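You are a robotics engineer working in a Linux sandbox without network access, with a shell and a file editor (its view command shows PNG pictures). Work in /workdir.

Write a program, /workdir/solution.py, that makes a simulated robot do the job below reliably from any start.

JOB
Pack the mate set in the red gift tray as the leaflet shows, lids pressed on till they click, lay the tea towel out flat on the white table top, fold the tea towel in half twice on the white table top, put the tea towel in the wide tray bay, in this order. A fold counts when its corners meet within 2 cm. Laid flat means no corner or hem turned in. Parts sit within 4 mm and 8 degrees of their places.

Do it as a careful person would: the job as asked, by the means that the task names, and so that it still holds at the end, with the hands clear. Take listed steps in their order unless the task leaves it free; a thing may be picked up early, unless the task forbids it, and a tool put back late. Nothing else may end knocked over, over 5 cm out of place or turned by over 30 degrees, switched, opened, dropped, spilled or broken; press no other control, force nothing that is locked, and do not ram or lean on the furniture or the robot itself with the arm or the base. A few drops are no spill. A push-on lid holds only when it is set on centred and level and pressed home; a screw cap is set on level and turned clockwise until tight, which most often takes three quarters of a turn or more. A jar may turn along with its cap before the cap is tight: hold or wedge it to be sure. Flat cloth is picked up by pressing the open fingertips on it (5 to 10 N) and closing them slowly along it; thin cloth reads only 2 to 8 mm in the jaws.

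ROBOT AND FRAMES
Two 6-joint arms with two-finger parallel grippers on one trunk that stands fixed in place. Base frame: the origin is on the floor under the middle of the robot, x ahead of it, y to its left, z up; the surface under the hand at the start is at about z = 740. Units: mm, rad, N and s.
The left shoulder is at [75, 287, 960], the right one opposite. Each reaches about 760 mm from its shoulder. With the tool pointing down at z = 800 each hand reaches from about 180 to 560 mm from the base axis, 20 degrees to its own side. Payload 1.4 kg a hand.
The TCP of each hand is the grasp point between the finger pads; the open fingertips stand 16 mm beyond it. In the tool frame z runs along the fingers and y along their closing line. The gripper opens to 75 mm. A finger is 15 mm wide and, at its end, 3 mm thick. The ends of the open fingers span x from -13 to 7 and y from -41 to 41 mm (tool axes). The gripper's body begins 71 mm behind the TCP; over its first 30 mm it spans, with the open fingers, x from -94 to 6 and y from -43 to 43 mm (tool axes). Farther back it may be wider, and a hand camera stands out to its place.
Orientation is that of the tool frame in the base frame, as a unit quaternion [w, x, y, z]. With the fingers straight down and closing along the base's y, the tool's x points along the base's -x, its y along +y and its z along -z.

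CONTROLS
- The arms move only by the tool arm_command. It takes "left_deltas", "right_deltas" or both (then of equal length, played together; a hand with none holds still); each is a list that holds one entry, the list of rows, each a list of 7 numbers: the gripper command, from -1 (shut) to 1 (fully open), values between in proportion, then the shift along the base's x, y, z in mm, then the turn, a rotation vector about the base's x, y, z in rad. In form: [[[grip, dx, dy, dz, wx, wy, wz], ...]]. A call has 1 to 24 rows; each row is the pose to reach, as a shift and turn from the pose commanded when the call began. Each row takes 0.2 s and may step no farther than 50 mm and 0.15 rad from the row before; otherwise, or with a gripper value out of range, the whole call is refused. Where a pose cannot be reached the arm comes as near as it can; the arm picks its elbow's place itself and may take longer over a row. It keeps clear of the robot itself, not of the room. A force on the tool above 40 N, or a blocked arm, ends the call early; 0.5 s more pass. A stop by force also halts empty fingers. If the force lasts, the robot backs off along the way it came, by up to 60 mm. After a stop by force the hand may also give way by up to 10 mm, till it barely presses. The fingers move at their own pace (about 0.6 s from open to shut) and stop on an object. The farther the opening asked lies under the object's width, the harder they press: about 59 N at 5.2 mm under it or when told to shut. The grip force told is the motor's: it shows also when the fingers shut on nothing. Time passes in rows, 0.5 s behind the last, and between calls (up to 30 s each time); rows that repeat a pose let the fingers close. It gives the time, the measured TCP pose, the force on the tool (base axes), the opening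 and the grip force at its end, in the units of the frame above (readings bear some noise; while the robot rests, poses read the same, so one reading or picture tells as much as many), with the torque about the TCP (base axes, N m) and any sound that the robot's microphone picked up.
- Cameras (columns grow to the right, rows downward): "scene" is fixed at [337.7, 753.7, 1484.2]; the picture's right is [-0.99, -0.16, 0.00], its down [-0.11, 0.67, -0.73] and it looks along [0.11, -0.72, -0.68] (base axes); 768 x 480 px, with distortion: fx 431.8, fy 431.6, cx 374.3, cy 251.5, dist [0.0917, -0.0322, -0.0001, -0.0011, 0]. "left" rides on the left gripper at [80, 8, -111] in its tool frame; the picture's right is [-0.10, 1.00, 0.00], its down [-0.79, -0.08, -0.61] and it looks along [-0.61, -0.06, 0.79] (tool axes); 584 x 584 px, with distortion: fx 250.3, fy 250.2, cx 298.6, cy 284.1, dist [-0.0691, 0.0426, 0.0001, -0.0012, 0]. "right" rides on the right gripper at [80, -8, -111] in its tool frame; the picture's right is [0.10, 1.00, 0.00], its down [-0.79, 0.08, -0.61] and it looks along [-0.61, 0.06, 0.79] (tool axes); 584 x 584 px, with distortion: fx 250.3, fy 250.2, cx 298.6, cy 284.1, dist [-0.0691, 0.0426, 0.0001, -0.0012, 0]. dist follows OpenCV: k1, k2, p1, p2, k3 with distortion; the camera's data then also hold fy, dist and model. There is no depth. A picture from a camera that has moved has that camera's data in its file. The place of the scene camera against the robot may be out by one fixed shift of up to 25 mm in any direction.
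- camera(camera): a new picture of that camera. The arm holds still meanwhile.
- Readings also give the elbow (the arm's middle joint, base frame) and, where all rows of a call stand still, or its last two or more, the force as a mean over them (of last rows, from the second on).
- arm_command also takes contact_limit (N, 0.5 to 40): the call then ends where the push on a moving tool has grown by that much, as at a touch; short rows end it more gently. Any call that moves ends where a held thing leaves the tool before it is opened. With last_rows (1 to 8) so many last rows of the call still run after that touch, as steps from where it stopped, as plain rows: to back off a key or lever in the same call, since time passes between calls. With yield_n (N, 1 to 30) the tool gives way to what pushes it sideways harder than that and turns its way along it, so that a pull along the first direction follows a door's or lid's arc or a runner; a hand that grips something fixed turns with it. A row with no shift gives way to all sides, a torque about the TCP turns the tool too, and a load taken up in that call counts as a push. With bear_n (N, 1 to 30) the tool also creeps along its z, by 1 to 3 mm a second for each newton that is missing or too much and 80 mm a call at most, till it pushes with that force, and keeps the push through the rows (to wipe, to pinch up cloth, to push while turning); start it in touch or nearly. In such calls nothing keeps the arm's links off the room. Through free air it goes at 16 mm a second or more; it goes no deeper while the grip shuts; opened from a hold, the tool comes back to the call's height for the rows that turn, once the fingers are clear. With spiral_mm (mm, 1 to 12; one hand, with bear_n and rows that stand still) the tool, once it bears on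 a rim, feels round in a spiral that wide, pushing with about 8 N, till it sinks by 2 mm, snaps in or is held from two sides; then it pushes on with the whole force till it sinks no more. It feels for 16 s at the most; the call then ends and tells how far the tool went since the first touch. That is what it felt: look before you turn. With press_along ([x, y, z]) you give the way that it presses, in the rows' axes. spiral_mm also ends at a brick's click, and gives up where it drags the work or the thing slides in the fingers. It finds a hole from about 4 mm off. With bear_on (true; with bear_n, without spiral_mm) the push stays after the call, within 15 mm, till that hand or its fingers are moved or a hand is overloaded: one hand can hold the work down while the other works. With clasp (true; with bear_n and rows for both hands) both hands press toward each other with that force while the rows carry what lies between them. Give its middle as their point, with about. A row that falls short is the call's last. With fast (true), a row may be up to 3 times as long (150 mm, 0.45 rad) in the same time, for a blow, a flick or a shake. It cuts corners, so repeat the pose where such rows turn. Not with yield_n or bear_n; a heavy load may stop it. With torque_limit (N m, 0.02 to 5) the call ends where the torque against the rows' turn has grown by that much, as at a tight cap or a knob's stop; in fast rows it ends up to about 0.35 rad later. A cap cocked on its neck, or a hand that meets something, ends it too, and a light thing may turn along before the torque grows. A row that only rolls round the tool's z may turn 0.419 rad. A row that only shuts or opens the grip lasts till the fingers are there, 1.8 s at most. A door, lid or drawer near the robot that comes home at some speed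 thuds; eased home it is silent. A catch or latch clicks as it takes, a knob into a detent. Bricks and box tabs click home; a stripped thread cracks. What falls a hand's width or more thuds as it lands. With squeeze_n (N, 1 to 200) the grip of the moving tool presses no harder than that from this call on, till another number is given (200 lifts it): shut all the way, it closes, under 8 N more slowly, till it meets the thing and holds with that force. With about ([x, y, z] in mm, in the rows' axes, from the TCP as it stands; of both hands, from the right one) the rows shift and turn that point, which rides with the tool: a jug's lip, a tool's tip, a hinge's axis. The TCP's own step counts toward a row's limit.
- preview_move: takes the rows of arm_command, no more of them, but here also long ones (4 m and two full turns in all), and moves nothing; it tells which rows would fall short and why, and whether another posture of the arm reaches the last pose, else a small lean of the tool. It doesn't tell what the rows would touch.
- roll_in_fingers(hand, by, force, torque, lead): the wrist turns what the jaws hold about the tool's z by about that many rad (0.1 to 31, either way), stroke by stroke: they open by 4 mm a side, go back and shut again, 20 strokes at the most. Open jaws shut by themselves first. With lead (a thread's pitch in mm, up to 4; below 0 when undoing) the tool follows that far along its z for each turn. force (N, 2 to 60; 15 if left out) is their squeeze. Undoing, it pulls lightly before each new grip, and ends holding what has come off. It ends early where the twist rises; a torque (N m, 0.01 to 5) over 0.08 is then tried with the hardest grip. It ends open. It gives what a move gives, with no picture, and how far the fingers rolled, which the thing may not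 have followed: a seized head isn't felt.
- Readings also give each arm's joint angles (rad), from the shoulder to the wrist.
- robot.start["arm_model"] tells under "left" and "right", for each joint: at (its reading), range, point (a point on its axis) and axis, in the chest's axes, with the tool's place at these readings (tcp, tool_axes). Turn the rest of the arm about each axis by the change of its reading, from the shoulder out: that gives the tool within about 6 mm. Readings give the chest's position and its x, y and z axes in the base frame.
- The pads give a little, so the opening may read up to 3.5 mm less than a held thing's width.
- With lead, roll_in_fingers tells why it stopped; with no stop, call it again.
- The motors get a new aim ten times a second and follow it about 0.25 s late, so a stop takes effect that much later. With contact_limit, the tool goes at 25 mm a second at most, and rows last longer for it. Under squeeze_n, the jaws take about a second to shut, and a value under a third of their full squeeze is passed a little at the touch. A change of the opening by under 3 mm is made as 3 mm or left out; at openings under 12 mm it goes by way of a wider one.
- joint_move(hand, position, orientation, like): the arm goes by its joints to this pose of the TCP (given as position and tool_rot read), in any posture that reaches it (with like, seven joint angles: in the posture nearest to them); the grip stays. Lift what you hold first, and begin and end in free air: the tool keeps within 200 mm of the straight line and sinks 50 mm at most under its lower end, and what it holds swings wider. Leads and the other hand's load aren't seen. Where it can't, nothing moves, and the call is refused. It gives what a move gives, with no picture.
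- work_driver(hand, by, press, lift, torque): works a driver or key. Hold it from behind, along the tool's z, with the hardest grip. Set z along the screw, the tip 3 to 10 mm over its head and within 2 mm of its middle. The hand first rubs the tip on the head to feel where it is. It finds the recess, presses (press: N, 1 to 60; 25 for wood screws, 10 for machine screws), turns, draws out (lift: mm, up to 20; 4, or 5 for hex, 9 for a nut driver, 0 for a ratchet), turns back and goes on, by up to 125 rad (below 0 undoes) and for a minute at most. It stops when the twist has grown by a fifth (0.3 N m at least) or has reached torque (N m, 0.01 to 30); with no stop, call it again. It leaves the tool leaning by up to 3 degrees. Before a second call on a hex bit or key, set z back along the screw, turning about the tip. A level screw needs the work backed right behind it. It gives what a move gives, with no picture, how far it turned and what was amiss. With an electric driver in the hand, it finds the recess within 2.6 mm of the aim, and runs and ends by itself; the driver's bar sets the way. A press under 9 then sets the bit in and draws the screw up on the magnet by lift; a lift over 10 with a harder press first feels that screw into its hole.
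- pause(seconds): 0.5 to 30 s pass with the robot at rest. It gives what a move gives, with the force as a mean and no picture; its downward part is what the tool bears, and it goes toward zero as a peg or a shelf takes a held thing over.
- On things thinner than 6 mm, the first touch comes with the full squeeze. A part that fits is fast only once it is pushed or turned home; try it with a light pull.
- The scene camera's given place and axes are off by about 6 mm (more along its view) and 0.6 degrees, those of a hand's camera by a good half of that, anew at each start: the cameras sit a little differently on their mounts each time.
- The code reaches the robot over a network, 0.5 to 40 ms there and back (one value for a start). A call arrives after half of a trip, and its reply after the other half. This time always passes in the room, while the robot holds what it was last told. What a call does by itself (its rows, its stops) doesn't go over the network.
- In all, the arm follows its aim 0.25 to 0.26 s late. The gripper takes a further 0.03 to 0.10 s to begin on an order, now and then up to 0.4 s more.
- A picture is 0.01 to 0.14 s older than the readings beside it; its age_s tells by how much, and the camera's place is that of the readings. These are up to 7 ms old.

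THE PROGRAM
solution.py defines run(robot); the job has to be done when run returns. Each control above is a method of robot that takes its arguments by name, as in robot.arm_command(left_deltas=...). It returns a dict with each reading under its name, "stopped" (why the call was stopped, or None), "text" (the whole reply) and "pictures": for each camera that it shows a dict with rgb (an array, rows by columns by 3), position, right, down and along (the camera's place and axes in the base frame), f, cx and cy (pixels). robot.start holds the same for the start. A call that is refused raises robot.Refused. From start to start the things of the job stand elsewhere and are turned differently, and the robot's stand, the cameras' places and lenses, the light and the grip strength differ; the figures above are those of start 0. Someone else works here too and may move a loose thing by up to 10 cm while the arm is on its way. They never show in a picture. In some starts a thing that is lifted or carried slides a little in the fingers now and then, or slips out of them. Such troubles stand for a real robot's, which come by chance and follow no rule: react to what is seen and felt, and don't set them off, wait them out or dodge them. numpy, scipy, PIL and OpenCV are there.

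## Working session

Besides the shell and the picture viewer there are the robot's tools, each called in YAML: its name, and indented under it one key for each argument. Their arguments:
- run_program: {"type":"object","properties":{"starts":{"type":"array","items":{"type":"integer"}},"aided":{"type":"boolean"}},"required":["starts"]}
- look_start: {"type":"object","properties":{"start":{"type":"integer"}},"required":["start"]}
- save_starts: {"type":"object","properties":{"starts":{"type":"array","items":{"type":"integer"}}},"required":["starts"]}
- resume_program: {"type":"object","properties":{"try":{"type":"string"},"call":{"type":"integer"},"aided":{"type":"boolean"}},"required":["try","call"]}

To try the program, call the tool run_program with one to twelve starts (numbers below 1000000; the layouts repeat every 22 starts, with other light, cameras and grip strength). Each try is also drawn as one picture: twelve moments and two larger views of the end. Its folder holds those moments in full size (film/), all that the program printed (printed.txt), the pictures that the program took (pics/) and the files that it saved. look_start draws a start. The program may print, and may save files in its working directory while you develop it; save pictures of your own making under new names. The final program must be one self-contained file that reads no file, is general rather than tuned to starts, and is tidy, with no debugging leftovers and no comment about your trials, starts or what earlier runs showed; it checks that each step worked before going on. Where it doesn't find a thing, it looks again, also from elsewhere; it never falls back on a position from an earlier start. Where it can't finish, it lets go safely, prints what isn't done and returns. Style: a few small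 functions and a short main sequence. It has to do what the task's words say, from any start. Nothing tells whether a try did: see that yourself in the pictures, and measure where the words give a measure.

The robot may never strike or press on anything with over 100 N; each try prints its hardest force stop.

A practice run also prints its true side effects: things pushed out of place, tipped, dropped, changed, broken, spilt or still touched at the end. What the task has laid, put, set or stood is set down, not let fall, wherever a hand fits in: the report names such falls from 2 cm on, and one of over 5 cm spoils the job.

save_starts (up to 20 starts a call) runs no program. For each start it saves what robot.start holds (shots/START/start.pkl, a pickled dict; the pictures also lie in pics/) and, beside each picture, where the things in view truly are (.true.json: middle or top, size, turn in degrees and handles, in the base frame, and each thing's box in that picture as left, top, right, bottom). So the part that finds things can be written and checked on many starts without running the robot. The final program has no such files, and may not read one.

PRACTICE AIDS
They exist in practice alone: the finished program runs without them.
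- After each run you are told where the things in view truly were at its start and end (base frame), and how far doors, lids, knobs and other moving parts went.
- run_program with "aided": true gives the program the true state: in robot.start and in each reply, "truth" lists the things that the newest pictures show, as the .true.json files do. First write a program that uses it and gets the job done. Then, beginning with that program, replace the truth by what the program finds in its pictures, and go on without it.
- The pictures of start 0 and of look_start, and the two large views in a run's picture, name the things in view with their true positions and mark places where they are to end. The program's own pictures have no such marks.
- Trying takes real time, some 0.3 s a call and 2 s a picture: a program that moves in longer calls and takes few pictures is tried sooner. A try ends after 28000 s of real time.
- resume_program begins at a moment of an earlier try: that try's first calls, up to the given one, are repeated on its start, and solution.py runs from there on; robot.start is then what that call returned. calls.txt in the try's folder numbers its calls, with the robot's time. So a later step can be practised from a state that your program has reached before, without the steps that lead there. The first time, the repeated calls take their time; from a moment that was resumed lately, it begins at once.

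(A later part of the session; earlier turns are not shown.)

```bash
cd /workdir; cat src/towel.py src/vision.py; cat src/tray.py
```

```text
# ---------------------------------------------------------------- seeing the towel

TOWEL = np.array([460.0, 345.0])
CLOTH = TABLE + 2
GREEN = (-1, 2, -1)
STRIPES = (18.6, 34.6), (46.0, 53.0)
FIRST_DOT, DOT_RADII = np.array([101.5, 48.0, 0]), np.array([8.2, 15.8, 0])


def greens(view):
    mask = (view.tint(GREEN) > 0.42) & (view.g - view.r > -0.03) & (view.g - view.b > 0.12) & (view.g > -1.9)
    return cv2.medianBlur(np.uint8(mask), 3) & view.free


def green_points(view):
    """Points of the towel's stripes and dots, as they lie on the table."""
    pixels = pixels_of(greens(view))
    points = view.ground(pixels, CLOTH) if len(pixels) else np.zeros((0, 3))
    points = points[(np.abs(points[:, :2] - [390, 100]) < [270, 560]).all(1)]
    if len(points) < 30:
        return points[:0]
    points = points[::1 + len(points) // 1000]
    groups = fclusterdata(points, 85, "distance")
    return points[groups == np.bincount(groups).argmax()]


def corner_outline(view, eye):
    """A corner's own x runs along the long edge and its y along the short one."""
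    curves = [FIRST_DOT + circle(0, 1, 0, 340, 16) * DOT_RADII]
    for low, high in STRIPES:
        curves += [line([low, 70, 0], [low, 5, 0], 9), line([low + 2.5, 0, 0], [high - 2.5, 0, 0], 3), line([high, 5, 0], [high, 70, 0], 9)]
    layer = view.tint(GREEN)
    return [(points if eye[2] > 0 else points[::-1], layer) for points in curves]


def corner_guesses(view, green):
    """The four poses that a corner would have if it belonged to a dot, for each dot in the picture."""
    count, labels = cv2.connectedComponents(green)
    for label in range(1, count):
        points = view.ground(pixels_of(labels == label), CLOTH)
        if len(points) > 15:
            sizes, axes = np.linalg.eigh(np.cov(points[:, :2].T))
            if np.all(np.abs(2 * np.sqrt(np.abs(sizes)) - DOT_RADII[:2]) < [4, 6]):
                for swing, flip in product((0, 180), (0, np.pi)):
                    frame = about(2, np.radians(heading(axes[:, 0]) + swing)) @ about(0, flip)
                    yield points.mean(0) - frame @ FIRST_DOT, frame


def corners_in(view, stacked=False):
    """The poses of the corners that lie open. In a stack, stripes of a lower layer may show beyond a corner."""
    green, found = greens(view), []
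    stripe = line([26.6, 8, 0], [26.6, 70, 0], 8)
    beyond = np.array([[x, -y - 24 * stacked, 0] for x in range(6, 47, 5) for y in (8, 15)])

    def covered(pose, points, mask=green):
        return sample(mask, view.project(placed(pose, points)), 0).mean()

    for guess in corner_guesses(view, green):
        if covered(guess, stripe) > 0.3 and covered(guess, beyond) < 0.5:
            scale = 250 / length(guess[0] - view.eye[0])
            pose, share = fit([view], corner_outline, guess, [6, 6, 4, 3, 3, 5], (round(9 * scale), round(1 + 3 * scale), 2))
            SCORE.append((pose[0], round(share, 2), covered(pose, stripe), round(covered(pose, beyond, view.free - green), 2)))  #D
            if share > 0.68 and covered(pose, stripe) > 0.7 and covered(pose, beyond, view.free - green) > 0.9:
                found.append((pose[0], about(2, np.radians(heading(pose[1][:, 0]))) @ about(0, np.pi * (pose[1][2, 2] < 0))))
    return found


def corner_near(corners, point, reach):
    """The corner nearest to a point, or None if there is none within reach."""
    apart = [length((pose[0] - point)[:2]) for pose in corners]
    return corners[np.argmin(apart)] if corners and min(apart) < reach else None


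# ---------------------------------------------------------------- pictures

FINGER_INSIDE = np.array([[-6.0, 0, 15.7], [-31, 0, -19.3]])
FINGER_OUTSIDE = np.array([[6.0, 3.4, 11.9], [6, 7.4, -10.6], [6, 17.8, -35.2]])


def finger_edges(side, opening):
    """The inner and the outer edge of a finger as the camera sees them, in the tool's frame."""
    return [(edge + [0, opening / 2, 0]) * [1, side, 1] for edge in (FINGER_INSIDE, FINGER_OUTSIDE)]


class View:
    """A picture of a hand's camera. The table is about 1 in `rgb`; r, g and b are the logarithms."""

    def __init__(self, arm):
        reply = arm.robot.camera(camera=arm.name)
        picture = reply["pictures"][arm.name]
        point, frame = joined(camera_pose(picture), undone(arm.mount))
        arm.q = inverse(point - arm.foot, frame)
        keep(reply, arm.name, arm)  #D
        self.arm, self.q, self.eye, self.hand = arm, arm.q, arm.eye(), arm.pose()
        self.lens = np.array([[picture["f"], 0, picture["cx"]], [0, picture["fy"], picture["cy"]], [0, 0, 1]])
        self.distortion = np.array(picture["dist"], float)
        self.rgb = cv2.GaussianBlur(np.array(picture["rgb"], np.float32), (0, 0), 0.8) / np.float32(arm.white)
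        self.r, self.g, self.b = np.moveaxis(np.log(self.rgb + 0.02), 2, 0)
        self.free = self.beside_hand()

    def beside_hand(self):
        """Mask of the pixels that the hand does not cover."""
        covered = np.zeros(self.r.shape, np.uint8)
        for side in (1, -1):
            inside, outside = finger_edges(side, self.arm.opening)
            root = [outside[-1] + (outside[-1] - outside[-2]) * 1.2, inside[-1] + [0, 0, -20]]
            shape = self.project(placed(self.hand, np.vstack([inside[::-1], outside, root])))
            cv2.fillPoly(covered, [np.int32(shape)], 1)
        covered = cv2.dilate(covered, np.ones((7, 7)))
        covered[366:, 90:500] = covered[430:] = 1
        return np.pad(1 - covered[3:-3, 3:-3], 3)

    def project(self, points):
        local = placed(undone(self.eye), points)
        flat = local[..., :2] / np.maximum(local[..., 2:], 1.0)
        square = np.minimum((flat ** 2).sum(-1, keepdims=True), 4)
        k1, k2, p1, p2, _ = self.distortion
        bent = flat * (1 + k1 * square + k2 * square ** 2 + 2 * (flat @ [[p2], [p1]])) + square * [p2, p1]
        return bent * self.lens.diagonal()[:2] + self.lens[:2, 2]

    def ground(self, pixels, z=TABLE):
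        """The points at height z that these pixels show."""
        flat = cv2.undistortPoints(np.array(pixels, float).reshape(-1, 1, 2), self.lens, self.distortion)[:, 0]
        rays = np.c_[flat, np.ones(len(flat))] @ self.eye[1].T
        return self.eye[0] + rays * (z - self.eye[0][2]) / np.minimum(rays[:, 2:], -0.05)

    def tint(self, weights):
        return weights[0] * self.r + weights[1] * self.g + weights[2] * self.b

    def hide(self, points):
        """Leaves out the part of the picture that the hull of these points covers."""
        ahead = points[placed(undone(self.eye), points)[:, 2] > 15]
        if len(ahead):
            cv2.fillConvexPoly(self.free, cv2.convexHull(np.int32(self.project(ahead))), 0)

    def shows(self, points):
        return sample(self.free, self.project(points), 0) > 0


def sample(layer, pixels, order=1):
    return map_coordinates(layer, [pixels[..., 1], pixels[..., 0]], order=order)


def ramp(value, low, high):
    return np.clip((value - low) / (high - low), 0, 1)


def line(start, end, count):
    return np.linspace(start, end, count, dtype=float)


def circle(centre, radius, start=0, end=350, count=36):
    angles = np.radians(np.linspace(start, end, count))
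    return centre + radius * np.c_[np.cos(angles), np.sin(angles), 0 * angles]


def find_edge(view, points, layer, reach):
    """Looks across a curve for the step at which the layer rises toward the curve's left."""
    pixels = view.project(points)
    normals = unit(np.gradient(pixels, axis=0)[:, ::-1] * [1, -1])
    offsets = np.arange(-reach - 1.5, reach + 1.51, 0.5)
    across = pixels[:, None] + normals[:, None] * offsets[:, None]
    values, free = sample(layer, across), sample(view.free, across, 0)
    colours = np.dstack([sample(view.rgb[..., channel], across) for channel in range(3)])
    rise = (values[:, 4:] - values[:, :-4]) * free[:, 4:] * free[:, :-4]
    change = length(colours[:, 4:] - colours[:, :-4])
    near = np.abs(np.arange(rise.shape[1]) - rise.argmax(1)[:, None]) <= 2
    best, each = (change * near)[:, 1:-1].argmax(1) + 1, np.arange(len(points))
    before, peak, after = (change[each, best + k] for k in (-1, 0, 1))
    offset = offsets[best + 2] + np.clip((after - before) / (4 * (2 * peak - before - after) + 1e-9), -0.25, 0.25)
    good = (rise[each, best] > 0.1) & (free[each, best - 1] * free[each, best + 5] > 0) & view.shows(points)
    return pixels + normals * offset[:, None], normals * good[:, None]


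def fit(views, outline, guess, spread, reaches=(8, 4, 2)):
    """Moves a thing's pose until its outline lies on the edges in the pictures.

    `outline(view, eye)` gives curves in the thing's own frame, each with the layer to look in.
    `spread` tells how far the pose may be from the guess: three shifts in mm and three turns in degrees.
    Returns the pose and the share of the outline that was found."""
    def pose_for(x):
        return joined(guess, ((x * spread)[:3], turn(np.radians(x * spread)[3:])))

    def misses(x):
        pose = pose_for(x)
        return np.concatenate([((view.project(placed(pose, points)) - pixels) * normals).sum(1)
                               for view, points, pixels, normals in found] + [2 * x])

    x = np.zeros(6)
    for reach in reaches:
        pose, found = pose_for(x), []
        for view in views:
            curves = outline(view, placed(undone(pose), view.eye[0]))
            edges = [(points, *find_edge(view, placed(pose, points), layer, reach)) for points, layer in curves]
            found.append((view, *map(np.vstack, zip(*edges))))
        x = least_squares(misses, x, loss="soft_l1", f_scale=max(0.4, reach / 8), max_nfev=12).x
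    hit = np.concatenate([normals.any(1) for *_, normals in found]) & (np.abs(misses(x)[:-6]) < 1.2)
    shown = sum(view.shows(placed(pose, points)).sum() for view, points, *_ in found)
    FITS.append((found, hit))  #D
    return pose_for(x), hit.sum() / max(shown, min(len(hit) * 0.6, 100))


def largest_patch(mask):
    count, labels, stats, _ = cv2.connectedComponentsWithStats(np.uint8(mask), connectivity=4)
    return labels == 1 + stats[1:, 4].argmax() if count > 1 else labels > 0


def pixels_of(mask):
    return np.argwhere(mask)[:, ::-1]


# ---------------------------------------------------------------- the tray, and the arms' errors

TRAY_HALF = np.array([150.0, 212.5, 0.0])
TRAY_CORNERS = TRAY_HALF * [[1, 1, 0], [-1, 1, 0], [-1, -1, 0], [1, -1, 0]]
TRAY_FLOOR, TRAY_RIM, RING_TOP, CLIP_TOP = 5.0, 30.5, 26.2, 32.8
RINGS = {"green": (95, -82), "pink": (95, -166), "orange": (5, -82), "cup": (5, -166)}
RING_SIZE = 33.2, 28.2
CLIPS = [(-90, -90.2), (-90, -165.2)]
TRAY_LOOKS = {"right": [(-70, 0, 250, 0, 0), (-30, 20, 230, -85, 0), (-50, 10, 230, -30, 10), (-20, -40, 220, 35, 12),
                        (-10, -20, 260, 5, 15)],
              "left": [(-30, 250, 220, -75, 22), (-50, 200, 210, -50, 20), (30, 210, 190, -100, 22), (0, 160, 220, -75, 20),
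                       (20, 280, 240, -85, 30)]}
BAY = np.array([0.0, 89.0, TRAY_FLOOR])


def tray_red(view):
    return (view.r - view.g > 0.55) & (view.g - view.b < 0.22) & (view.g - view.b > -0.4) & (view.free > 0)


def tray_sides(eye, layer):
    """The tray's silhouette: the foot of the sides that face the eye, the rim of the others."""
    curves = []
    for start, end in zip(TRAY_CORNERS, np.roll(TRAY_CORNERS, -1, 0)):
        middle = (start + end) / 2
        height = 1 if (eye - middle) @ middle > 0 else TRAY_RIM
        curves.append((line(start, end, 42)[1:-1] + height * UP, layer))
    return curves


def tray_outline(view, eye):
    bright, red = view.rgb[..., 1] * 1.5, view.r - view.g
    curves = tray_sides(eye, red)
    for ring in RINGS.values():
        front, top = heading(eye[:2] - ring), at(ring, RING_TOP)
        curves += [(circle(top, RING_SIZE[0]), bright), (circle(top, RING_SIZE[1])[::-1], bright),
                   (circle(at(ring, TRAY_FLOOR), RING_SIZE[0], front - 60, front + 60, 10), -red)]
    for clip in CLIPS:
        for side in (1, -1):
            for start, end in (([15.8, -1.5], [15.8, 1.5]), ([12, 4.2], [9, 4.2]), ([9, -4.2], [12, -4.2])):
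                curves.append((at(clip, CLIP_TOP) + side * line(at(start, 0), at(end, 0), 2), bright))
    return curves


def find_tray(view, near, least=0.65):
    """The tray's pose from a picture that shows most of it within a hand's length of this point, or None."""
    steps = np.arange(-400, 401, 5.0)
    spots = np.stack(np.meshgrid(steps, steps, [0], indexing="ij"), -1)[:, :, 0]
    red = sample((tray_red(view) - 0.4) * view.free, view.project(at(near, TABLE + 25) + spots)).astype(np.float32)
    best = []
    for yaw in np.radians(np.arange(-24, 25, 4)):
        beyond = (np.abs(spots[26:-26, 26:-26] @ about(2, yaw)) - TRAY_HALF)[..., :2].max(-1)
        score = cv2.matchTemplate(red, np.float32(np.where(beyond < 0, 1, -1.0 * (beyond < 35))), cv2.TM_CCORR)
        best.append((score.max(), yaw, steps[54 + np.array(np.unravel_index(score.argmax(), score.shape))]))
    _, yaw, shift = max(best, key=lambda entry: entry[0])
    spread, smooth = [30, 30, 20, 5, 5, 5], cv2.blur(np.float32(tray_red(view)), (5, 5))
    guess = at(near[:2] + shift, TABLE), about(2, yaw)
    guess, _ = fit([view], lambda _, eye: tray_sides(eye, smooth), guess, spread, (24, 12))
    pose, share = fit([view], tray_outline, guess, spread, (10, 6, 3, 2))
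    return pose if share > least else None


def finger_outline(view, _):
    dark, curves = -2 * view.rgb[..., 0], []
    for side in (1, -1):
        inside, outside = finger_edges(side, view.arm.opening)
        for points in (line(*inside[::-1], 12), line(*outside[:2], 10)[1:-1], line(*outside[1:], 8)[1:]):
            curves.append((points[::-side], dark))
    return curves


def calibrate_camera(arm, views):
    """Finds the camera's place from where it sees the fingers, and its white from the table."""
    shifts, whites = [], []
    for view in views:
        free, view.free = view.free, np.ones_like(view.free)
        pose, share = fit([view], finger_outline, view.hand, [4, 4, 4, 0.5, 0.5, 0.5], (10, 4, 2))
        view.free = free
        shifts += [placed(undone(view.hand), pose[0])] * int(1 + 10 * share ** 4)
        pale = view.rgb[(view.rgb.max(2) < 1.22 * view.rgb.min(2)) & (free > 0) & (view.rgb.max(2) < 1.3)]
        whites.append(pale[pale[:, 1] > np.percentile(pale[:, 1], 50)])
    arm.lens_shift = arm.lens_shift - np.median(shifts, 0)
    arm.white = arm.white * np.median(np.vstack(whites), 0)


def calibrate_arm(arm, sightings, tray):
    """Finds the arm's errors, and the tray's pose unless given, from (joint angles, tray as the camera saw it)."""
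    spread = np.r_[np.radians([1, 1, 1, 3, 3, 3]), 10, 10, 10, np.radians([0.4] * 3)]

    def tray_for(x):
        return tray or (at(x[12:14] * 300, TABLE), about(2, x[14] / 10))

    def misses(x):
        return np.array([(placed(joined(arm.eye(q, x[:12] * spread), seen), TRAY_CORNERS)
                          - placed(tray_for(x), TRAY_CORNERS)).ravel() for q, seen in sightings])

    x, scatter = np.zeros(15), np.full((len(sightings), 1), 10.0)
    for _ in range(4):
        x = least_squares(lambda x: np.r_[(misses(x) / scatter).ravel(), x], x).x
        scatter = 2.5 + (misses(x) ** 2).mean(1, keepdims=True) / 2.5
    arm.errors = x[:12] * spread
    return tray_for(x), np.abs(misses(x)).max(1)


def look_from(arm, point, yaw, tilt):
    move(arm, point, arm.leaned(point, facing(yaw, tilt)), step=45, within=30)
    return View(arm)


def calibrate(arm, tray=None):
    """Looks at the tray from several sides and learns the arm's errors from it. Returns the tray's pose."""
    centre = tray[0] if tray else np.array([330.0, -340.0, TABLE])
    views, sightings = [], []
    for *offset, yaw, tilt in TRAY_LOOKS[arm.name] * 2:
        views.append(look_from(arm, centre + offset, yaw, tilt))
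        seen = find_tray(views[-1], centre)
        say('tray', seen and seen[0], FITS[-1][1].sum() if FITS else '')  #D
        if seen:
            sightings.append((views[-1].q, joined(undone(views[-1].eye), seen)))
            centre = calibrate_arm(arm, sightings, tray)[0][0]
        if len(sightings) == 4:
            calibrate_camera(arm, views)
            found, misses = calibrate_arm(arm, sightings, tray)
            say('cal', found[0], np.degrees(arm.errors[:6]), arm.errors[6:9], arm.lens_shift, misses)  #D
            return found
    raise Trouble(f"the {arm.name} camera does not find the tray")
```

run_program:
  starts: [0,1,2,3,5,6]
  aided: true

```text
start 0: the program ran to its end; ended at 200 s after 130 calls; force stops 0; side effects: mate towel is still touched; picture: runs/014_start0/film.png
truly, at the start (base frame, mm): green yerba tin middle [650.0, -295.0, 789.0], turned -90.0 degrees; pink sugar tin middle [650.0, -375.0, 789.0], turned -90.0 degrees; orange coffee tin middle [650.0, -215.0, 789.0], turned -90.0 degrees; wooden mate cup middle [675.0, -500.0, 785.0], turned 43.0 degrees; steel drinking straw middle [567.0, -509.0, 770.0], turned -90.0 degrees; green tin lid middle [568.0, -215.0, 754.0], turned -90.0 degrees; pink tin lid middle [568.0, -295.0, 754.0], turned -90.0 degrees; orange tin lid middle [568.0, -375.0, 754.0], turned -90.0 degrees; tea towel middle [382.0, 142.0, 766.0], its own corners [[357.0, 121.0, 741.0], [512.0, 183.0, 741.0], [450.0, 93.0, 749.0], [258.0, 61.0, 741.0]], 17% lying open; white table top top [570.0, -90.0, 740.0], turned -90.0 degrees; wide tray bay top [360.0, -301.0, 745.0], turned -90.0 degrees; red gift tray middle [360.0, -390.0, 757.0], turned -90.0 degrees; mate set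 board middle [610.0, -390.0, 758.0], turned -90.0 degrees
truly, at the end (base frame, mm): green yerba tin middle [650.0, -295.0, 789.0], turned -90.0 degrees; pink sugar tin middle [650.0, -375.0, 789.0], turned -90.0 degrees; orange coffee tin middle [650.0, -215.0, 789.0], turned -90.0 degrees; wooden mate cup middle [675.0, -500.0, 785.0], turned 43.0 degrees; steel drinking straw middle [567.0, -509.0, 770.0], turned -90.0 degrees; green tin lid middle [568.0, -215.0, 754.0], turned -90.0 degrees; pink tin lid middle [568.0, -295.0, 754.0], turned -90.0 degrees; orange tin lid middle [568.0, -375.0, 754.0], turned -90.0 degrees; tea towel middle [312.0, 94.0, 746.0], its own corners [[533.0, 68.0, 742.0], [166.0, 343.0, 744.0], [427.0, 158.0, 745.0], [308.0, -165.0, 754.0]], 53% lying open; white table top top [570.0, -90.0, 740.0], turned -90.0 degrees; mate set leaflet middle [830.0, 24.0, 873.0], turned -96.0 degrees
", line 651, in level_frame
    raise Trouble(f"the {arm.name} hand cannot reach the towel")
<run_path>.Trouble: the left hand cannot reach the towel

start 1: the program ran to its end; ended at 38 s after 25 calls; force stops 0; side effects: none; picture: runs/014_start1/film.png
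truly, at the start (base frame, mm): green yerba tin middle [655.0, -244.0, 787.0], turned -5.0 degrees; pink sugar tin middle [600.0, -325.0, 789.0], turned -90.0 degrees; orange coffee tin middle [634.0, -424.0, 789.0], turned -105.0 degrees; wooden mate cup middle [594.0, -520.0, 785.0], turned 111.0 degrees; steel drinking straw middle [517.0, -459.0, 770.0], turned -90.0 degrees; green tin lid middle [518.0, -165.0, 754.0], turned -90.0 degrees; pink tin lid middle [518.0, -245.0, 754.0], turned -90.0 degrees; orange tin lid middle [518.0, -325.0, 754.0], turned -90.0 degrees; tea towel middle [335.0, 210.0, 766.0], its own corners [[324.0, 186.0, 741.0], [463.0, 234.0, 741.0], [404.0, 150.0, 759.0], [213.0, 160.0, 741.0]], 16% lying open; white table top top [520.0, -40.0, 740.0], turned -90.0 degrees; wide tray bay top [310.0, -251.0, 745.0], turned -90.0 degrees; red gift tray middle [310.0, -340.0, 757.0], turned -90.0 degrees; mate set board middle [560.0, -340.0, 758.0], turned -90.0 degrees
truly, at the end (base frame, mm): green yerba tin middle [655.0, -244.0, 787.0], turned -5.0 degrees; pink sugar tin middle [600.0, -325.0, 789.0], turned -90.0 degrees; orange coffee tin middle [634.0, -424.0, 789.0], turned -105.0 degrees; wooden mate cup middle [594.0, -520.0, 785.0], turned 111.0 degrees; steel drinking straw middle [517.0, -459.0, 770.0], turned -90.0 degrees; green tin lid middle [518.0, -165.0, 754.0], turned -90.0 degrees; pink tin lid middle [518.0, -245.0, 754.0], turned -90.0 degrees; orange tin lid middle [518.0, -325.0, 754.0], turned -90.0 degrees; tea towel middle [335.0, 210.0, 766.0], its own corners [[324.0, 186.0, 741.0], [463.0, 234.0, 741.0], [404.0, 150.0, 759.0], [213.0, 160.0, 741.0]], 16% lying open; white table top top [520.0,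 -40.0, 740.0], turned -90.0 degrees; wide tray bay top [310.0, -251.0, 745.0], turned -90.0 degrees; red gift tray middle [310.0, -340.0, 757.0], turned -90.0 degrees; mate set board middle [560.0, -340.0, 758.0], turned -90.0 degrees
, line 651, in level_frame
    raise Trouble(f"the {arm.name} hand cannot reach the towel")
<run_path>.Trouble: the right hand cannot reach the towel

start 2: the program ran to its end; ended at 609 s after 298 calls; force stops 0; side effects: none; picture: runs/014_start2/film.png
truly, at the start (base frame, mm): green yerba tin middle [600.0, -245.0, 789.0], turned -90.0 degrees; pink sugar tin middle [617.0, -336.0, 789.0], turned -146.0 degrees; orange coffee tin middle [602.0, -134.0, 789.0], turned 124.0 degrees; wooden mate cup middle [633.0, -499.0, 785.0], turned -156.0 degrees; steel drinking straw middle [518.0, -459.0, 770.0], turned -90.0 degrees; green tin lid middle [518.0, -165.0, 754.0], turned -90.0 degrees; pink tin lid middle [518.0, -245.0, 754.0], turned -90.0 degrees; orange tin lid middle [518.0, -325.0, 754.0], turned -90.0 degrees; tea towel middle [377.0, 155.0, 764.0], its own corners [[360.0, 144.0, 741.0], [520.0, 132.0, 741.0], [421.0, 77.0, 741.0], [236.0, 141.0, 741.0]], 18% lying open; white table top top [520.0, -40.0, 740.0], turned -90.0 degrees; wide tray bay top [310.0, -251.0, 745.0], turned -90.0 degrees; red gift tray middle [310.0, -340.0, 757.0], turned -90.0 degrees; mate set board middle [560.0, -340.0, 758.0], turned -90.0 degrees; mate set leaflet middle [736.0, 167.0, 873.0], turned -82.0 degrees
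truly, at the end (base frame, mm): green yerba tin middle [600.0, -245.0, 789.0], turned -90.0 degrees; pink sugar tin middle [617.0, -336.0, 789.0], turned -146.0 degrees; orange coffee tin middle [602.0, -134.0, 789.0], turned 124.0 degrees; wooden mate cup middle [633.0, -499.0, 785.0], turned -156.0 degrees; green tin lid middle [518.0, -165.0, 754.0], turned -90.0 degrees; tea towel middle [303.0, 136.0, 748.0], its own corners [[478.0, 13.0, 741.0], [281.0, 402.0, 741.0], [456.0, 244.0, 742.0], [263.0, -93.0, 741.0]], 50% lying open; white table top top [520.0, -40.0, 740.0], turned -90.0 degrees; wide tray bay top [310.0, -251.0, 745.0], turned -90.0 degrees; red gift tray middle [310.0, -340.0, 757.0], turned -90.0 degrees; mate set board middle [560.0, -340.0, 758.0], turned -90.0 degrees
 spread(b)
  File "solution.py", line 836, in spread
    raise Trouble("the towel does not lie flat")
<run_path>.Trouble: the towel does not lie flat

start 3: the program ran to its end; ended at 575 s after 277 calls; force stops 0; side effects: none; picture: runs/014_start3/film.png
truly, at the start (base frame, mm): green yerba tin middle [656.0, -364.0, 787.0], turned 65.0 degrees; pink sugar tin middle [577.0, -576.0, 789.0], turned 74.0 degrees; orange coffee tin middle [618.0, -161.0, 787.0], turned 132.0 degrees; wooden mate cup middle [600.0, -465.0, 785.0], turned -90.0 degrees; steel drinking straw middle [517.0, -510.0, 770.0], turned -90.0 degrees; green tin lid middle [518.0, -215.0, 754.0], turned -90.0 degrees; pink tin lid middle [518.0, -295.0, 754.0], turned -90.0 degrees; orange tin lid middle [518.0, -375.0, 754.0], turned -90.0 degrees; tea towel middle [360.0, 95.0, 769.0], its own corners [[335.0, 73.0, 741.0], [496.0, 90.0, 741.0], [413.0, 27.0,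 782.0], [222.0, 47.0, 741.0]], 17% lying open; white table top top [520.0, -90.0, 740.0], turned -90.0 degrees; wide tray bay top [310.0, -301.0, 745.0], turned -90.0 degrees; red gift tray middle [310.0, -390.0, 757.0], turned -90.0 degrees; mate set board middle [560.0, -390.0, 758.0], turned -90.0 degrees
truly, at the end (base frame, mm): green yerba tin middle [656.0, -364.0, 787.0], turned 65.0 degrees; pink sugar tin middle [577.0, -576.0, 789.0], turned 74.0 degrees; orange coffee tin middle [618.0, -161.0, 787.0], turned 132.0 degrees; wooden mate cup middle [600.0, -465.0, 785.0], turned -90.0 degrees; steel drinking straw middle [517.0, -510.0, 770.0], turned -90.0 degrees; green tin lid middle [518.0, -215.0, 754.0], turned -90.0 degrees; pink tin lid middle [518.0, -295.0, 754.0], turned -90.0 degrees; orange tin lid middle [518.0, -375.0, 754.0], turned -90.0 degrees; tea towel middle [389.0, 123.0, 742.0], its own corners [[281.0, -128.0, 745.0], [301.0, 303.0, 746.0], [527.0, 375.0, 745.0], [545.0, -96.0, 741.0]], 85% lying open; white table top top [520.0, -90.0, 740.0], turned -90.0 degrees; wide tray bay top [310.0, -301.0, 745.0], turned -90.0 degrees; red gift tray middle [310.0, -390.0, 757.0], turned -90.0 degrees; mate set board middle [560.0, -390.0, 758.0], turned -90.0 degrees
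 spread(b)
  File "solution.py", line 836, in spread
    raise Trouble("the towel does not lie flat")
<run_path>.Trouble: the towel does not lie flat

start 5: the program ran to its end; ended at 38 s after 25 calls; force stops 0; side effects: none; picture: runs/014_start5/film.png
truly, at the start (base frame, mm): green yerba tin middle [632.0, -253.0, 789.0], turned -157.0 degrees; pink sugar tin middle [595.0, -361.0, 789.0], turned -1.0 degrees; orange coffee tin middle [600.0, -169.0, 789.0], turned -90.0 degrees; wooden mate cup middle [570.0, -456.0, 785.0], turned -109.0 degrees; steel drinking straw middle [516.0, -464.0, 770.0], turned -90.0 degrees; green tin lid middle [518.0, -169.0, 754.0], turned -90.0 degrees; pink tin lid middle [517.0, -249.0, 754.0], turned -90.0 degrees; orange tin lid middle [517.0, -329.0, 754.0], turned -90.0 degrees; tea towel middle [332.0, 164.0, 763.0], its own corners [[307.0, 150.0, 741.0], [471.0, 162.0, 741.0], [387.0, 92.0, 770.0], [204.0, 137.0, 741.0]], 18% lying open; white table top top [520.0, -40.0, 740.0], turned -90.0 degrees; wide tray bay top [310.0, -251.0, 745.0], turned -90.0 degrees; red gift tray middle [310.0, -340.0, 757.0], turned -90.0 degrees; mate set board middle [559.0, -344.0, 758.0], turned -90.0 degrees
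truly, at the end (base frame, mm): green yerba tin middle [632.0, -253.0, 789.0], turned -157.0 degrees; pink sugar tin middle [595.0, -361.0, 789.0], turned -1.0 degrees; orange coffee tin middle [600.0, -169.0, 789.0], turned -90.0 degrees; wooden mate cup middle [570.0, -456.0, 785.0], turned -109.0 degrees; steel drinking straw middle [516.0, -464.0, 770.0], turned -90.0 degrees; green tin lid middle [518.0, -169.0, 754.0], turned -90.0 degrees; pink tin lid middle [517.0, -249.0, 754.0], turned -90.0 degrees; orange tin lid middle [517.0, -329.0, 754.0], turned -90.0 degrees; tea towel middle [332.0, 164.0, 763.0], its own corners [[307.0, 150.0, 741.0], [471.0, 162.0, 741.0], [387.0, 92.0, 770.0], [204.0, 137.0, 741.0]], 18% lying open; white table top top [520.0, -40.0, 740.0], turned -90.0 degrees; wide tray bay top [310.0, -251.0, 745.0], turned -90.0 degrees; red gift tray middle [310.0, -340.0, 757.0], turned -90.0 degrees; mate set board middle [559.0, -344.0, 758.0], turned -90.0 degrees
, line 651, in level_frame
    raise Trouble(f"the {arm.name} hand cannot reach the towel")
<run_path>.Trouble: the right hand cannot reach the towel

start 6: the program ran to its end; ended at 583 s after 288 calls; force stops 0; side effects: none; picture: runs/014_start6/film.png
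truly, at the start (base frame, mm): green yerba tin middle [600.0, -245.0, 789.0], turned -90.0 degrees; pink sugar tin middle [632.0, -364.0, 789.0], turned 147.0 degrees; orange coffee tin middle [600.0, -165.0, 789.0], turned -90.0 degrees; wooden mate cup middle [637.0, -480.0, 785.0], turned -118.0 degrees; steel drinking straw middle [518.0, -459.0, 770.0], turned -90.0 degrees; green tin lid middle [518.0, -165.0, 754.0], turned -90.0 degrees; pink tin lid middle [518.0, -245.0, 754.0], turned -90.0 degrees; orange tin lid middle [518.0, -325.0, 754.0], turned -90.0 degrees; tea towel middle [408.0, 182.0, 765.0], its own corners [[392.0, 166.0, 741.0], [545.0, 198.0, 741.0], [468.0, 118.0, 756.0], [273.0, 133.0, 741.0]], 18% lying open; white table top top [520.0, -40.0, 740.0], turned -90.0 degrees; wide tray bay top [310.0, -251.0, 745.0], turned -90.0 degrees; red gift tray middle [310.0, -340.0, 757.0], turned -90.0 degrees; mate set board middle [560.0, -340.0, 758.0], turned -90.0 degrees
truly, at the end (base frame, mm): green yerba tin middle [600.0, -245.0, 789.0], turned -90.0 degrees; pink sugar tin middle [632.0, -364.0, 789.0], turned 147.0 degrees; orange coffee tin middle [600.0, -165.0, 789.0], turned -90.0 degrees; wooden mate cup middle [637.0, -480.0, 785.0], turned -118.0 degrees; steel drinking straw middle [518.0, -459.0, 770.0], turned -90.0 degrees; green tin lid middle [518.0, -165.0, 754.0], turned -90.0 degrees; pink tin lid middle [518.0, -245.0, 754.0], turned -90.0 degrees; orange tin lid middle [518.0, -325.0, 754.0], turned -90.0 degrees; tea towel middle [292.0, 221.0, 747.0], its own corners [[499.0, 129.0, 744.0], [278.0, 460.0, 743.0], [394.0, 306.0, 751.0], [208.0, -58.0, 748.0]], 57% lying open; white table top top [520.0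, -40.0, 740.0], turned -90.0 degrees; wide tray bay top [310.0, -251.0, 745.0], turned -90.0 degrees; red gift tray middle [310.0, -340.0, 757.0], turned -90.0 degrees; mate set board middle [560.0, -340.0, 758.0], turned -90.0 degrees
 spread(b)
  File "solution.py", line 836, in spread
    raise Trouble("the towel does not lie flat")
<run_path>.Trouble: the towel does not lie flat
```

```bash
cd /workdir; grep -h PREVIEW runs/014_start0/log.txt; for s in 0 2 3 6; do echo == $s; grep -E "take_end|^corners|flat miss|lay \[|T overview \[" runs/014_start$s/log.txt | awk '!/T overview/ || (++n%3==0)' | cut -c1-170; done
```

```text
PREVIEW right -30 0 mine 268 true (204, "the arm would meet the robot's body")
PREVIEW right 0 0 mine 276 true (180, "the arm would meet the robot's body")
PREVIEW right 0 -20 mine 228 true None
PREVIEW right 30 0 mine 268 true (204, "the arm would meet the robot's body")
PREVIEW right 30 -20 mine 0 true (308, 'joint 4 at its end (1 is at the shoulder)')
PREVIEW right 60 0 mine 244 true (228, "the arm would meet the robot's body")
PREVIEW right 60 -20 mine 0 true (308, 'joint 4 at its end (1 is at the shoulder)')
PREVIEW right 75 0 mine 236 true (228, "the arm would meet the robot's body")
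PREVIEW right 90 0 mine 244 true (228, "the arm would meet the robot's body")
PREVIEW right 90 20 mine 244 true (236, "the arm would meet the robot's body")
PREVIEW right 90 -20 mine 0 true (308, 'joint 4 at its end (1 is at the shoulder)')
PREVIEW right 105 0 mine 260 true (252, "the arm would meet the robot's body")
PREVIEW left -30 0 mine 268 true (212, "the arm would meet the robot's body")
PREVIEW left 0 0 mine 276 true (260, "the arm would meet the robot's body")
PREVIEW left 0 -20 mine 228 true None
PREVIEW left 30 0 mine 268 true (260, "the arm would meet the robot's body")
PREVIEW left 30 -20 mine 228 true (172, "the arm would meet the robot's body")
PREVIEW left 60 0 mine 244 true (236, "the arm would meet the robot's body")
PREVIEW left 60 -20 mine 228 true (188, "the arm would meet the robot's body")
PREVIEW left 75 0 mine 236 true (236, "the arm would meet the robot's body")
PREVIEW left 90 0 mine 244 true (244, "the arm would meet the robot's body")
PREVIEW left 90 20 mine 252 true (236, "the arm would meet the robot's body")
PREVIEW left 90 -20 mine 244 true (244, "the arm would meet the robot's body")
PREVIEW left 105 0 mine 260 true (252, "the arm would meet the robot's body")
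== 0
PIC 10 left T overview [[357, 121, 741], [512, 183, 741], [450, 93, 749], [258, 61, 741]] 0.17 822.0
corners []
take_end right False [268.4  90.6 742. ] 33 33 24
take_end right False [268.9  94.7 742. ] 33 33 34
take_end left False [483.2 160.7 742. ] 33 33 24
take_end left False [479.8 161.  742. ] 33 33 34
PIC 15 scene lay [[523, 69, 741], [136, 331, 734], [415, 173, 743], [272, -172, 755]] 0.56 772.0
PIC 18 left T overview [[523, 69, 741], [136, 331, 734], [415, 173, 743], [273, -172, 755]] 0.56 772.0
corners [array([425., 176.]), array([530.,  74.])]
take_end right True [501.8  86.4 743.3] 137 87 24
take_end right False [451.8  35.  742. ] 136 -224 34
take_end right False [474.6  72.9 742. ] 136 -204 44
    if (other_yaw := take_end(bench, left, second, first)) is None:
  File "solution.py", line 779, in take_end
== 2
PIC 10 left T overview [[360, 144, 741], [520, 132, 741], [421, 77, 741], [236, 141, 741]] 0.18 819.0
corners []
take_end right False [241.8 145.5 742. ] 14 -16 24
take_end right False [243.1 135.6 742. ] 14 -6 34
take_end left False [471.2 122.5 742. ] 14 14 24
take_end left False [468.9 124.2 742. ] 14 14 34
take_end left False [462.3 118.4 742. ] 14 14 44
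PIC 18 left T overview [[359, 145, 741], [530, 120, 741], [371, 98, 741], [265, 39, 746]] 0.21 800.0
corners []
take_end right False [280.4  26.  742. ] 17 17 24
take_end right False [290.5  26.8 742. ] 17 17 34
take_end left False [470.3  97.5 742. ] 17 17 24
take_end left False [469.8 100.1 742. ] 17 17 34
take_end left False [454.9 107.4 742. ] 17 17 44
PIC 24 scene lay [[497, 170, 741], [296, 292, 741], [364, 44, 743], [500, -58, 741]] 0.54 789.0
PIC 27 left T overview [[497, 170, 741], [294, 299, 741], [366, 48, 744], [500, -58, 741]] 0.58 789.0
corners []
take_end right False [485.8 -60.5 742. ] 118 -242 24
take_end left False [242.5 245.4 742. ] 118 88 24
PIC 30 scene lay [[510, 147, 741], [306, 490, 741], [262, 339, 741], [286, -42, 741]] 0.47 775.0
PIC 33 left T overview [[506, 142, 741], [320, 485, 741], [263, 348, 741], [195, 45, 741]] 0.48 771.0
corners [array([500., 141.])]
take_end right True [469.7 164.3 743.5] 120 90 24
take_end right False [437.8 162.3 742. ] 118 -262 34
take_end right False [466.4 179.  742. ] 118 88 44
take_end left False [275.1 462.4 742. ] 118 -242 24
PIC 38 scene lay [[394, -2, 773], [441, 381, 882], [447, 343, 741], [558, -9, 754]] 0.39 924.0
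PIC 41 left T overview [[397, -1, 772], [428, 376, 760], [446, 342, 741], [558, -9, 754]] 0.4 789.0
corners [array([541., -20.])]
take_end right True [541.6  16.2 735.4] 94 84 24
take_end right False [483.7  21.2 742. ] 91 -269 34
take_end right False [491.5  28.3 742. ] 91 -269 44
take_end left False [490.2 334.3 742. ] 91 -269 24
PIC 46 scene lay [[497, -98, 741], [507, 367, 741], [337, 293, 754], [308, -90, 765]] 0.69 789.0
PIC 49 left T overview [[496, -97, 741], [507, 367, 741], [342, 288, 747], [300, -99, 757]] 0.71 776.0
corners [array([497., 363.]), array([ 504., -100.])]
take_end right False [412.9 -61.8 742. ] 90 90 24
take_end right False [312.1 -63.2 742. ] 90 90 34
take_end right False [303.8 -56.6 742. ] 90 90 44
take_end left True [480.  320.6 742.9] 91 -269 24
take_end left False [455.7 308.  742. ] 90 90 34
PIC 55 scene lay [[476, 19, 741], [283, 421, 741], [457, 245, 742], [265, -85, 750]] 0.47 775.0
== 3
PIC 10 left T overview [[335, 73, 741], [496, 90, 741], [413, 27, 782], [222, 47, 741]] 0.17 825.0
corners []
take_end right False [217.6  67.  742. ] 26 6 24
take_end right False [223.4  63.3 742. ] 26 6 34
take_end right False [230.5  60.7 742. ] 26 16 44
take_end left False [454.4  91.8 742. ] 26 26 24
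PIC 15 scene lay [[537, -19, 741], [329, 340, 741], [393, 185, 741], [269, -124, 741]] 0.56 779.0
PIC 18 left T overview [[536, -22, 741], [298, 339, 741], [393, 180, 741], [262, -133, 741]] 0.56 779.0
corners [array([535., -15.])]
take_end right True [502.6   6.2 744.9] 112 -258 24
take_end left False [299.5 330.9 742. ] 112 -248 24
take_end left True [285.2 329.9 733.4] 131 -239 34
PIC 22 scene lay [[267, -135, 742], [265, 327, 742], [533, 369, 741], [582, -99, 741]] 0.88 759.0
PIC 25 left T overview [[283, -132, 744], [258, 330, 743], [532, 368, 741], [581, -100, 741]] 0.89 758.0
corners [array([520., 369.]), array([569., -90.])]
take_end right True [560.1 -62.  741.8] 97 87 24
take_end right True [552.  -64.3 741.4] 95 85 34
take_end left True [515.7 329.6 746.4] 95 -265 24
take_end left True [507.1 329.  744.6] 96 -264 34
PIC 30 scene lay [[518, -139, 741], [503, 336, 746], [269, 327, 761], [276, -138, 752]] 0.78 772.0
PIC 33 left T overview [[517, -138, 741], [504, 335, 747], [274, 329, 743], [267, -142, 744]] 0.81 757.0
corners [array([540., 340.]), array([ 548., -133.]), array([ 514., -129.])]
take_end right False [449.3 -95.2 742. ] 90 90 24
take_end right False [344.9 -89.  742. ] 90 90 34
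take_end right False [253.5 -82.7 742. ] 90 90 44
take_end left True [517.7 304.9 749. ] 91 -269 24
take_end left False [493.  291.4 742. ] 90 90 34
PIC 39 scene lay [[482, 47, 741], [264, 434, 741], [280, 291, 741], [286, -120, 742]] 0.48 775.0
PIC 42 left T overview [[481, 47, 741], [262, 435, 741], [282, 294, 741], [275, -87, 747]] 0.53 776.0
corners [array([270., 465.]), array([491.,  58.])]
take_end right False [400.3  43.4 742. ] 116 -244 24
take_end right False [307.7  -6.5 742. ] 116 -244 34
take_end left False [256.1 407.7 742. ] 116 -254 24
PIC 46 scene lay [[436, -19, 741], [254, 406, 742], [467, 239, 744], [343, -118, 741]] 0.46 773.0
PIC 49 left T overview [[437, -7, 741], [285, 410, 741], [477, 241, 744], [340, -113, 741]] 0.5 772.0
corners [array([438.,  -2.]), array([473., 246.])]
take_end right True [399.4  18.5 742.2] 120 -240 24
take_end right True [389.6  14.7 743.1] 119 -241 34
take_end left False [263.4 367.9 742. ] 118 -252 24
PIC 53 scene lay [[272, -132, 744], [287, 306, 763], [527, 375, 745], [545, -96, 741]] 0.85 765.0
== 6
PIC 10 left T overview [[392, 166, 741], [545, 198, 741], [468, 118, 756], [273, 133, 741]] 0.18 819.0
corners []
take_end right False [286.4 144.9 742. ] 29 29 24
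take_end right False [295.  142.5 742. ] 29 29 34
take_end right False [305. 135. 742.] 29 29 44
take_end left False [497.9 190.6 742. ] 29 29 24
PIC 15 scene lay [[550, 87, 747], [228, 427, 741], [366, 233, 741], [305, -105, 741]] 0.6 767.0
PIC 18 left T overview [[550, 87, 747], [228, 426, 741], [368, 236, 741], [284, -109, 741]] 0.68 765.0
corners [array([ 295., -112.]), array([552.,  97.])]
take_end right True [528.5 120.  742.6] 131 -269 24
take_end right False [469.3  83.6 742. ] 127 -203 34
take_end left False [259.7 396.  742. ] 127 -233 24
take_end left False [271.6 390.9 742. ] 127 -233 34
PIC 23 scene lay [[307, -69, 741], [303, 345, 742], [521, 352, 743], [414, -47, 741]] 0.63 780.0
PIC 26 left T overview [[307, -118, 741], [294, 324, 743], [505, 333, 743], [413, -58, 741]] 0.65 775.0
corners [array([496., 339.])]
take_end right False [393. -36. 742.] 87 87 24
take_end left True [484.8 308.  744. ] 86 86 24
take_end left True [474.6 309.  742. ] 87 87 34
PIC 30 scene lay [[507, -102, 741], [540, 366, 741], [280, 365, 751], [309, -52, 747]] 0.79 766.0
PIC 33 left T overview [[506, -102, 741], [540, 366, 741], [276, 378, 755], [319, -61, 750]] 0.81 758.0
corners [array([514., -95.]), array([531., 372.]), array([316., -73.])]
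take_end right True [496.8 -59.2 742.3] 86 86 24
take_end right True [489.  -57.9 742.2] 85 85 34
take_end left True [522.1 335.6 742.5] 84 84 24
take_end left True [517.  335.  740.6] 82 82 34
PIC 38 scene lay [[245, -80, 758], [273, 353, 742], [522, 416, 742], [554, -50, 749]] 0.85 772.0
PIC 41 left T overview [[267, -88, 747], [266, 356, 742], [522, 416, 742], [554, -50, 749]] 0.89 756.0
corners [array([514., 421.]), array([575., -46.])]
take_end right True [545.5  -9.  742.4] 93 83 24
take_end right True [541.8 -11.  742.4] 94 -266 34
take_end left True [515.  377.6 741.9] 93 -267 24
take_end left True [507.3 376.3 739.2] 93 -267 34
PIC 46 scene lay [[495, -80, 741], [462, 388, 741], [273, 344, 752], [245, -57, 775]] 0.77 775.0
PIC 49 left T overview [[493, -80, 741], [462, 388, 741], [280, 363, 767], [267, -81, 759]] 0.79 767.0
corners [array([502., 404.])]
take_end right False [265.1 -40.2 742. ] 89 89 24
take_end right False [268.6 -33.5 742. ] 89 89 34
take_end left False [330.3 350.1 742. ] 89 89 24
take_end left False [438.6 348.  742. ] 89 89 34
PIC 54 scene lay [[497, 131, 744], [267, 462, 749], [391, 308, 751], [261, -63, 768]] 0.51 780.0
```

```bash
cd /workdir; cat dev/sc.py dev/w1.py dev/w2.py dev/show.py dev/c1.py
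```

```text
"""sc.py cols width run:tagsubstr,... : crops of scene pictures round the work area"""
from off import *
S=load('core','vision')
cols,w=int(sys.argv[1]),int(sys.argv[2]);ims=[];labs=[]
for a in sys.argv[3:]:
    run,_,sel=a.partition(':')
    for i,e in enumerate(log(run)):
        if e['cam']!='scene' or (sel and not any(s in e['tag'] for s in sel.split(','))):continue
        p=e['pic'];P,R=S.camera_pose(p);K=np.array([[p['f'],0,p['cx']],[0,p['fy'],p['cy']],[0,0,1]])
        X=np.array([[x,y,z] for x,y,z in((150,-200,740),(620,-200,740),(150,480,740),(620,480,740),(420,100,1050))],float)
        uv=cv2.projectPoints((X-P)@R,np.zeros(3),np.zeros(3),K,np.array(p['dist']))[0][:,0];lo,hi=np.maximum(uv.min(0),0),np.minimum(uv.max(0),p['rgb'].shape[1::-1]);c=(lo+hi)/2;r=max(hi-lo)/2
        ims.append(cv2.resize(cv2.getRectSubPix(p['rgb'][...,::-1].copy(),(int(2*r),int(2*r)),tuple(map(float,c))),(w,w),interpolation=cv2.INTER_CUBIC));labs.append(f"{run.split('start')[-1]}:{i} {e['tag']}")
mont(ims,'../v/a.png',cols,None,labs)
from c1 import *
import time
S=load('core','vision','tray','towel');np.set_printoptions(precision=0)
def draw(v,e,stacked=False):
    del S.SCORE[:];t0=time.time();C=S.corners_in(v,stacked);G=S.green_points(v);im=canvas(v,1)
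    if len(G):dots(im,v.project(G[::5]),1,(255,0,0),1)
    t=th(e,'tea towel');T=np.array(t['own_corners'])+e['d'] if t else np.zeros((1,3))
    dots(im,v.project(T),1,(0,0,255),2)
    for c in C:cv2.polylines(im,[np.int32(v.project(S.placed(c,[[110,0,0],[0,0,0],[0,60,0]])))],False,(255,0,255),1)
    print(e['tag'],round(time.time()-t0,1),[(str(p-T[S.length(T-p).argmin()]),float(s),float(a),float(b)) for p,s,a,b in S.SCORE if s>.35])
    return im[:420]
if __name__=='__main__':
    ims=[];labs=[]
    for a in sys.argv[2:]:
        run,sel=a.split(':');L=data(run)
        for i in ([i for i,e in enumerate(L) if e['cam']!='scene' and sel[1:] in e['tag']] if sel[0]=='@' else map(int,sel.split(','))):
            print(run[9:],i,end=' ');ims.append(draw(replay(S,L[i]),L[i],'fold' in L[i]['tag']));labs.append(f"{run[9:]}:{i} {L[i]['tag']}")
    mont(ims,'../v/a.png',int(sys.argv[1]),min(584,1800//int(sys.argv[1])),labs)
from c1 import *
import re
S=load('core','vision','tray','towel')
ims=[];labs=[]
for run in sys.argv[2:]:
    L=data(run);T=open(glob.glob(f'/workdir/runs/{run}')[0]+'/log.txt').read().split('\n')
    for k,l in enumerate(T):
        if l.startswith('PIC') and 'scene' not in l:pic=int(l.split()[1])
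        m=re.match(r'take_end (\w+) (\w+) \[(.*)\] (\S+) (\S+)',l)
        if not m:continue
        p=np.array(m[3].split(),float);yaw=float(m[5]);v=replay(S,L[pic])
        j=next((j for j in range(k,len(T)) if T[j].startswith('floor')),None)
        if j is None:continue
        F=re.search(r'F \[(.*?)\]',next(x for x in T[j::-1] if ' F [' in x))[1].split()[-1];e=re.search(r'e \[.*?\] \[(.*?)\]',next(x for x in T[j::-1] if ' F [' in x))[1];op=re.search(r'op (\S+)',T[j+1])[1]
        a,b=S.toward(yaw),S.toward(yaw+90);st=np.arange(-70,70,.7);g=p-st[:,None,None]*a-st[None,:,None]*b;uv=v.project(g).astype(np.float32)
        im=cv2.remap(v.raw[...,::-1].copy(),uv[...,0],uv[...,1],cv2.INTER_CUBIC)
        for s in(1,-1):cv2.rectangle(im,(int(100+s*18/.7),89),(int(100+s*21/.7),111),(0,0,255) if float(op)<.7 else(255,0,0),-1)
        cv2.putText(im,f"roll {np.array(e.split(),float)@a:.1f} y{S.wrap(yaw):.0f}",(4,192),0,.5,(0,0,160),1)
        ims.append(im);labs.append(f"{run[9:]}:{pic}{m[1][0]} F{F} op{op}")
mont(ims,'../v/a.png',int(sys.argv[1]),None,labs)
import sys,pickle,cv2,glob
from mont import mont
def pics(run):
    L=pickle.load(open(glob.glob(f'/workdir/runs/{run}')[0]+'/log.pkl','rb'))
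    for e in L:e['pic']['rgb']=cv2.imdecode(e['pic']['rgb'],1)
    return L
if __name__=='__main__':
    cols,w=int(sys.argv[1]),int(sys.argv[2]);ims=[];labs=[]
    for a in sys.argv[3:]:
        run,_,sel=a.partition(':');L=pics(run)
        if sel in('scene','left','right'):I=[i for i,e in enumerate(L) if e['cam']==sel]
        elif sel.startswith('@'):I=[i for i,e in enumerate(L) if e['tag'].startswith(sel[1:])]
        elif '-' in sel[1:] and ',' not in sel:a,b=sel.split('-');I=range(int(a),min(int(b)+1,len(L)))
        elif sel:I=[int(s)%len(L) for s in sel.split(',')]
        else:I=range(len(L))
        for i in I:
            im=L[i]['pic']['rgb'][...,::-1]
            if L[i]['cam']!='scene':im=im[:400]
            ims.append(im);labs.append(f"{run.split('start')[-1]}:{i} {L[i]['cam'][0]} {L[i]['tag']}")
    mont(ims,'/workdir/v/a.png',cols,w,labs)
from off import *
import re
S=load('core','vision','tray')
np.set_printoptions(precision=2)
def frame(run):
    t=open(glob.glob(f'/workdir/runs/{run}')[0]+'/log.txt').read();m=re.search(r'^cal \[([^\]]*)\]',t,re.M);return np.array(m.group(1).split(),float)
N={'green yerba tin':('tin','green'),'pink sugar tin':('tin','pink'),'orange coffee tin':('tin','orange'),'wooden mate cup':('cup','cup'),'green tin lid':('lid','green'),'pink tin lid':('lid','pink'),'orange tin lid':('lid','orange')}
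def data(run):
    L=log(run);est=frame(run);t0=next(th(e,'red gift tray') for e in L if th(e,'red gift tray'))['centre']
    for e in L:e['d']=est-S.at(t0,740)
    return L
if __name__=='__main__':
  C={};im=np.full((600,900,3),255,np.uint8)
  for s in(0,3,7,12):
    for e in data(f'008_start{s}')[8:]:
        if not e['tag'].startswith(('survey','hover','near','up','done')):continue
        v=replay(S,e)
        for t in e['truth']:
            if t['name'] in N and t['tilt']<12:
                c=t['centre']+e['d'];u=S.unit(S.at(v.eye[0]-c,0));k=N[t['name']]
                P=c+np.array([u*27+[0,0,z] for z in(-15,15,20)]) if k[0]!='lid' else S.circle(c+[0,0,8],12,count=6)
                if v.shows(P).all():
                    uv=v.project(P);C.setdefault(k,[]).append([np.median(S.sample(l,uv)) for l in(v.r-v.g,v.g-v.b,v.r)])
            if t['name']=='mate set board':
                P=np.array([t['centre']+e['d']+[-72,y,-12] for y in(-190,-30,60,130)])
                if v.shows(P).all():C.setdefault(('board',),[]).append([np.median(S.sample(l,v.project(P))) for l in(v.r-v.g,v.g-v.b,v.r)])
        sub=(v.free>0)&(np.random.rand(584,584)<.004)
        for a,b,c in zip((v.r-v.g)[sub],(v.g-v.b)[sub],v.raw[sub]):cv2.circle(im,(int(450+a*250),int(430-b*200)),1,tuple(int(x) for x in c[::-1]),-1)
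  for k,c in C.items():print(k,len(c),np.percentile(c,[8,50,92],axis=0).T.round(2).tolist())
  for a in np.arange(-1.5,2.1,.5):cv2.line(im,(int(450+a*250),0),(int(450+a*250),600),(200,200,200));cv2.line(im,(0,int(430-a*200)),(900,int(430-a*200)),(200,200,200))
  cv2.imwrite('../v/a.png',im)
```

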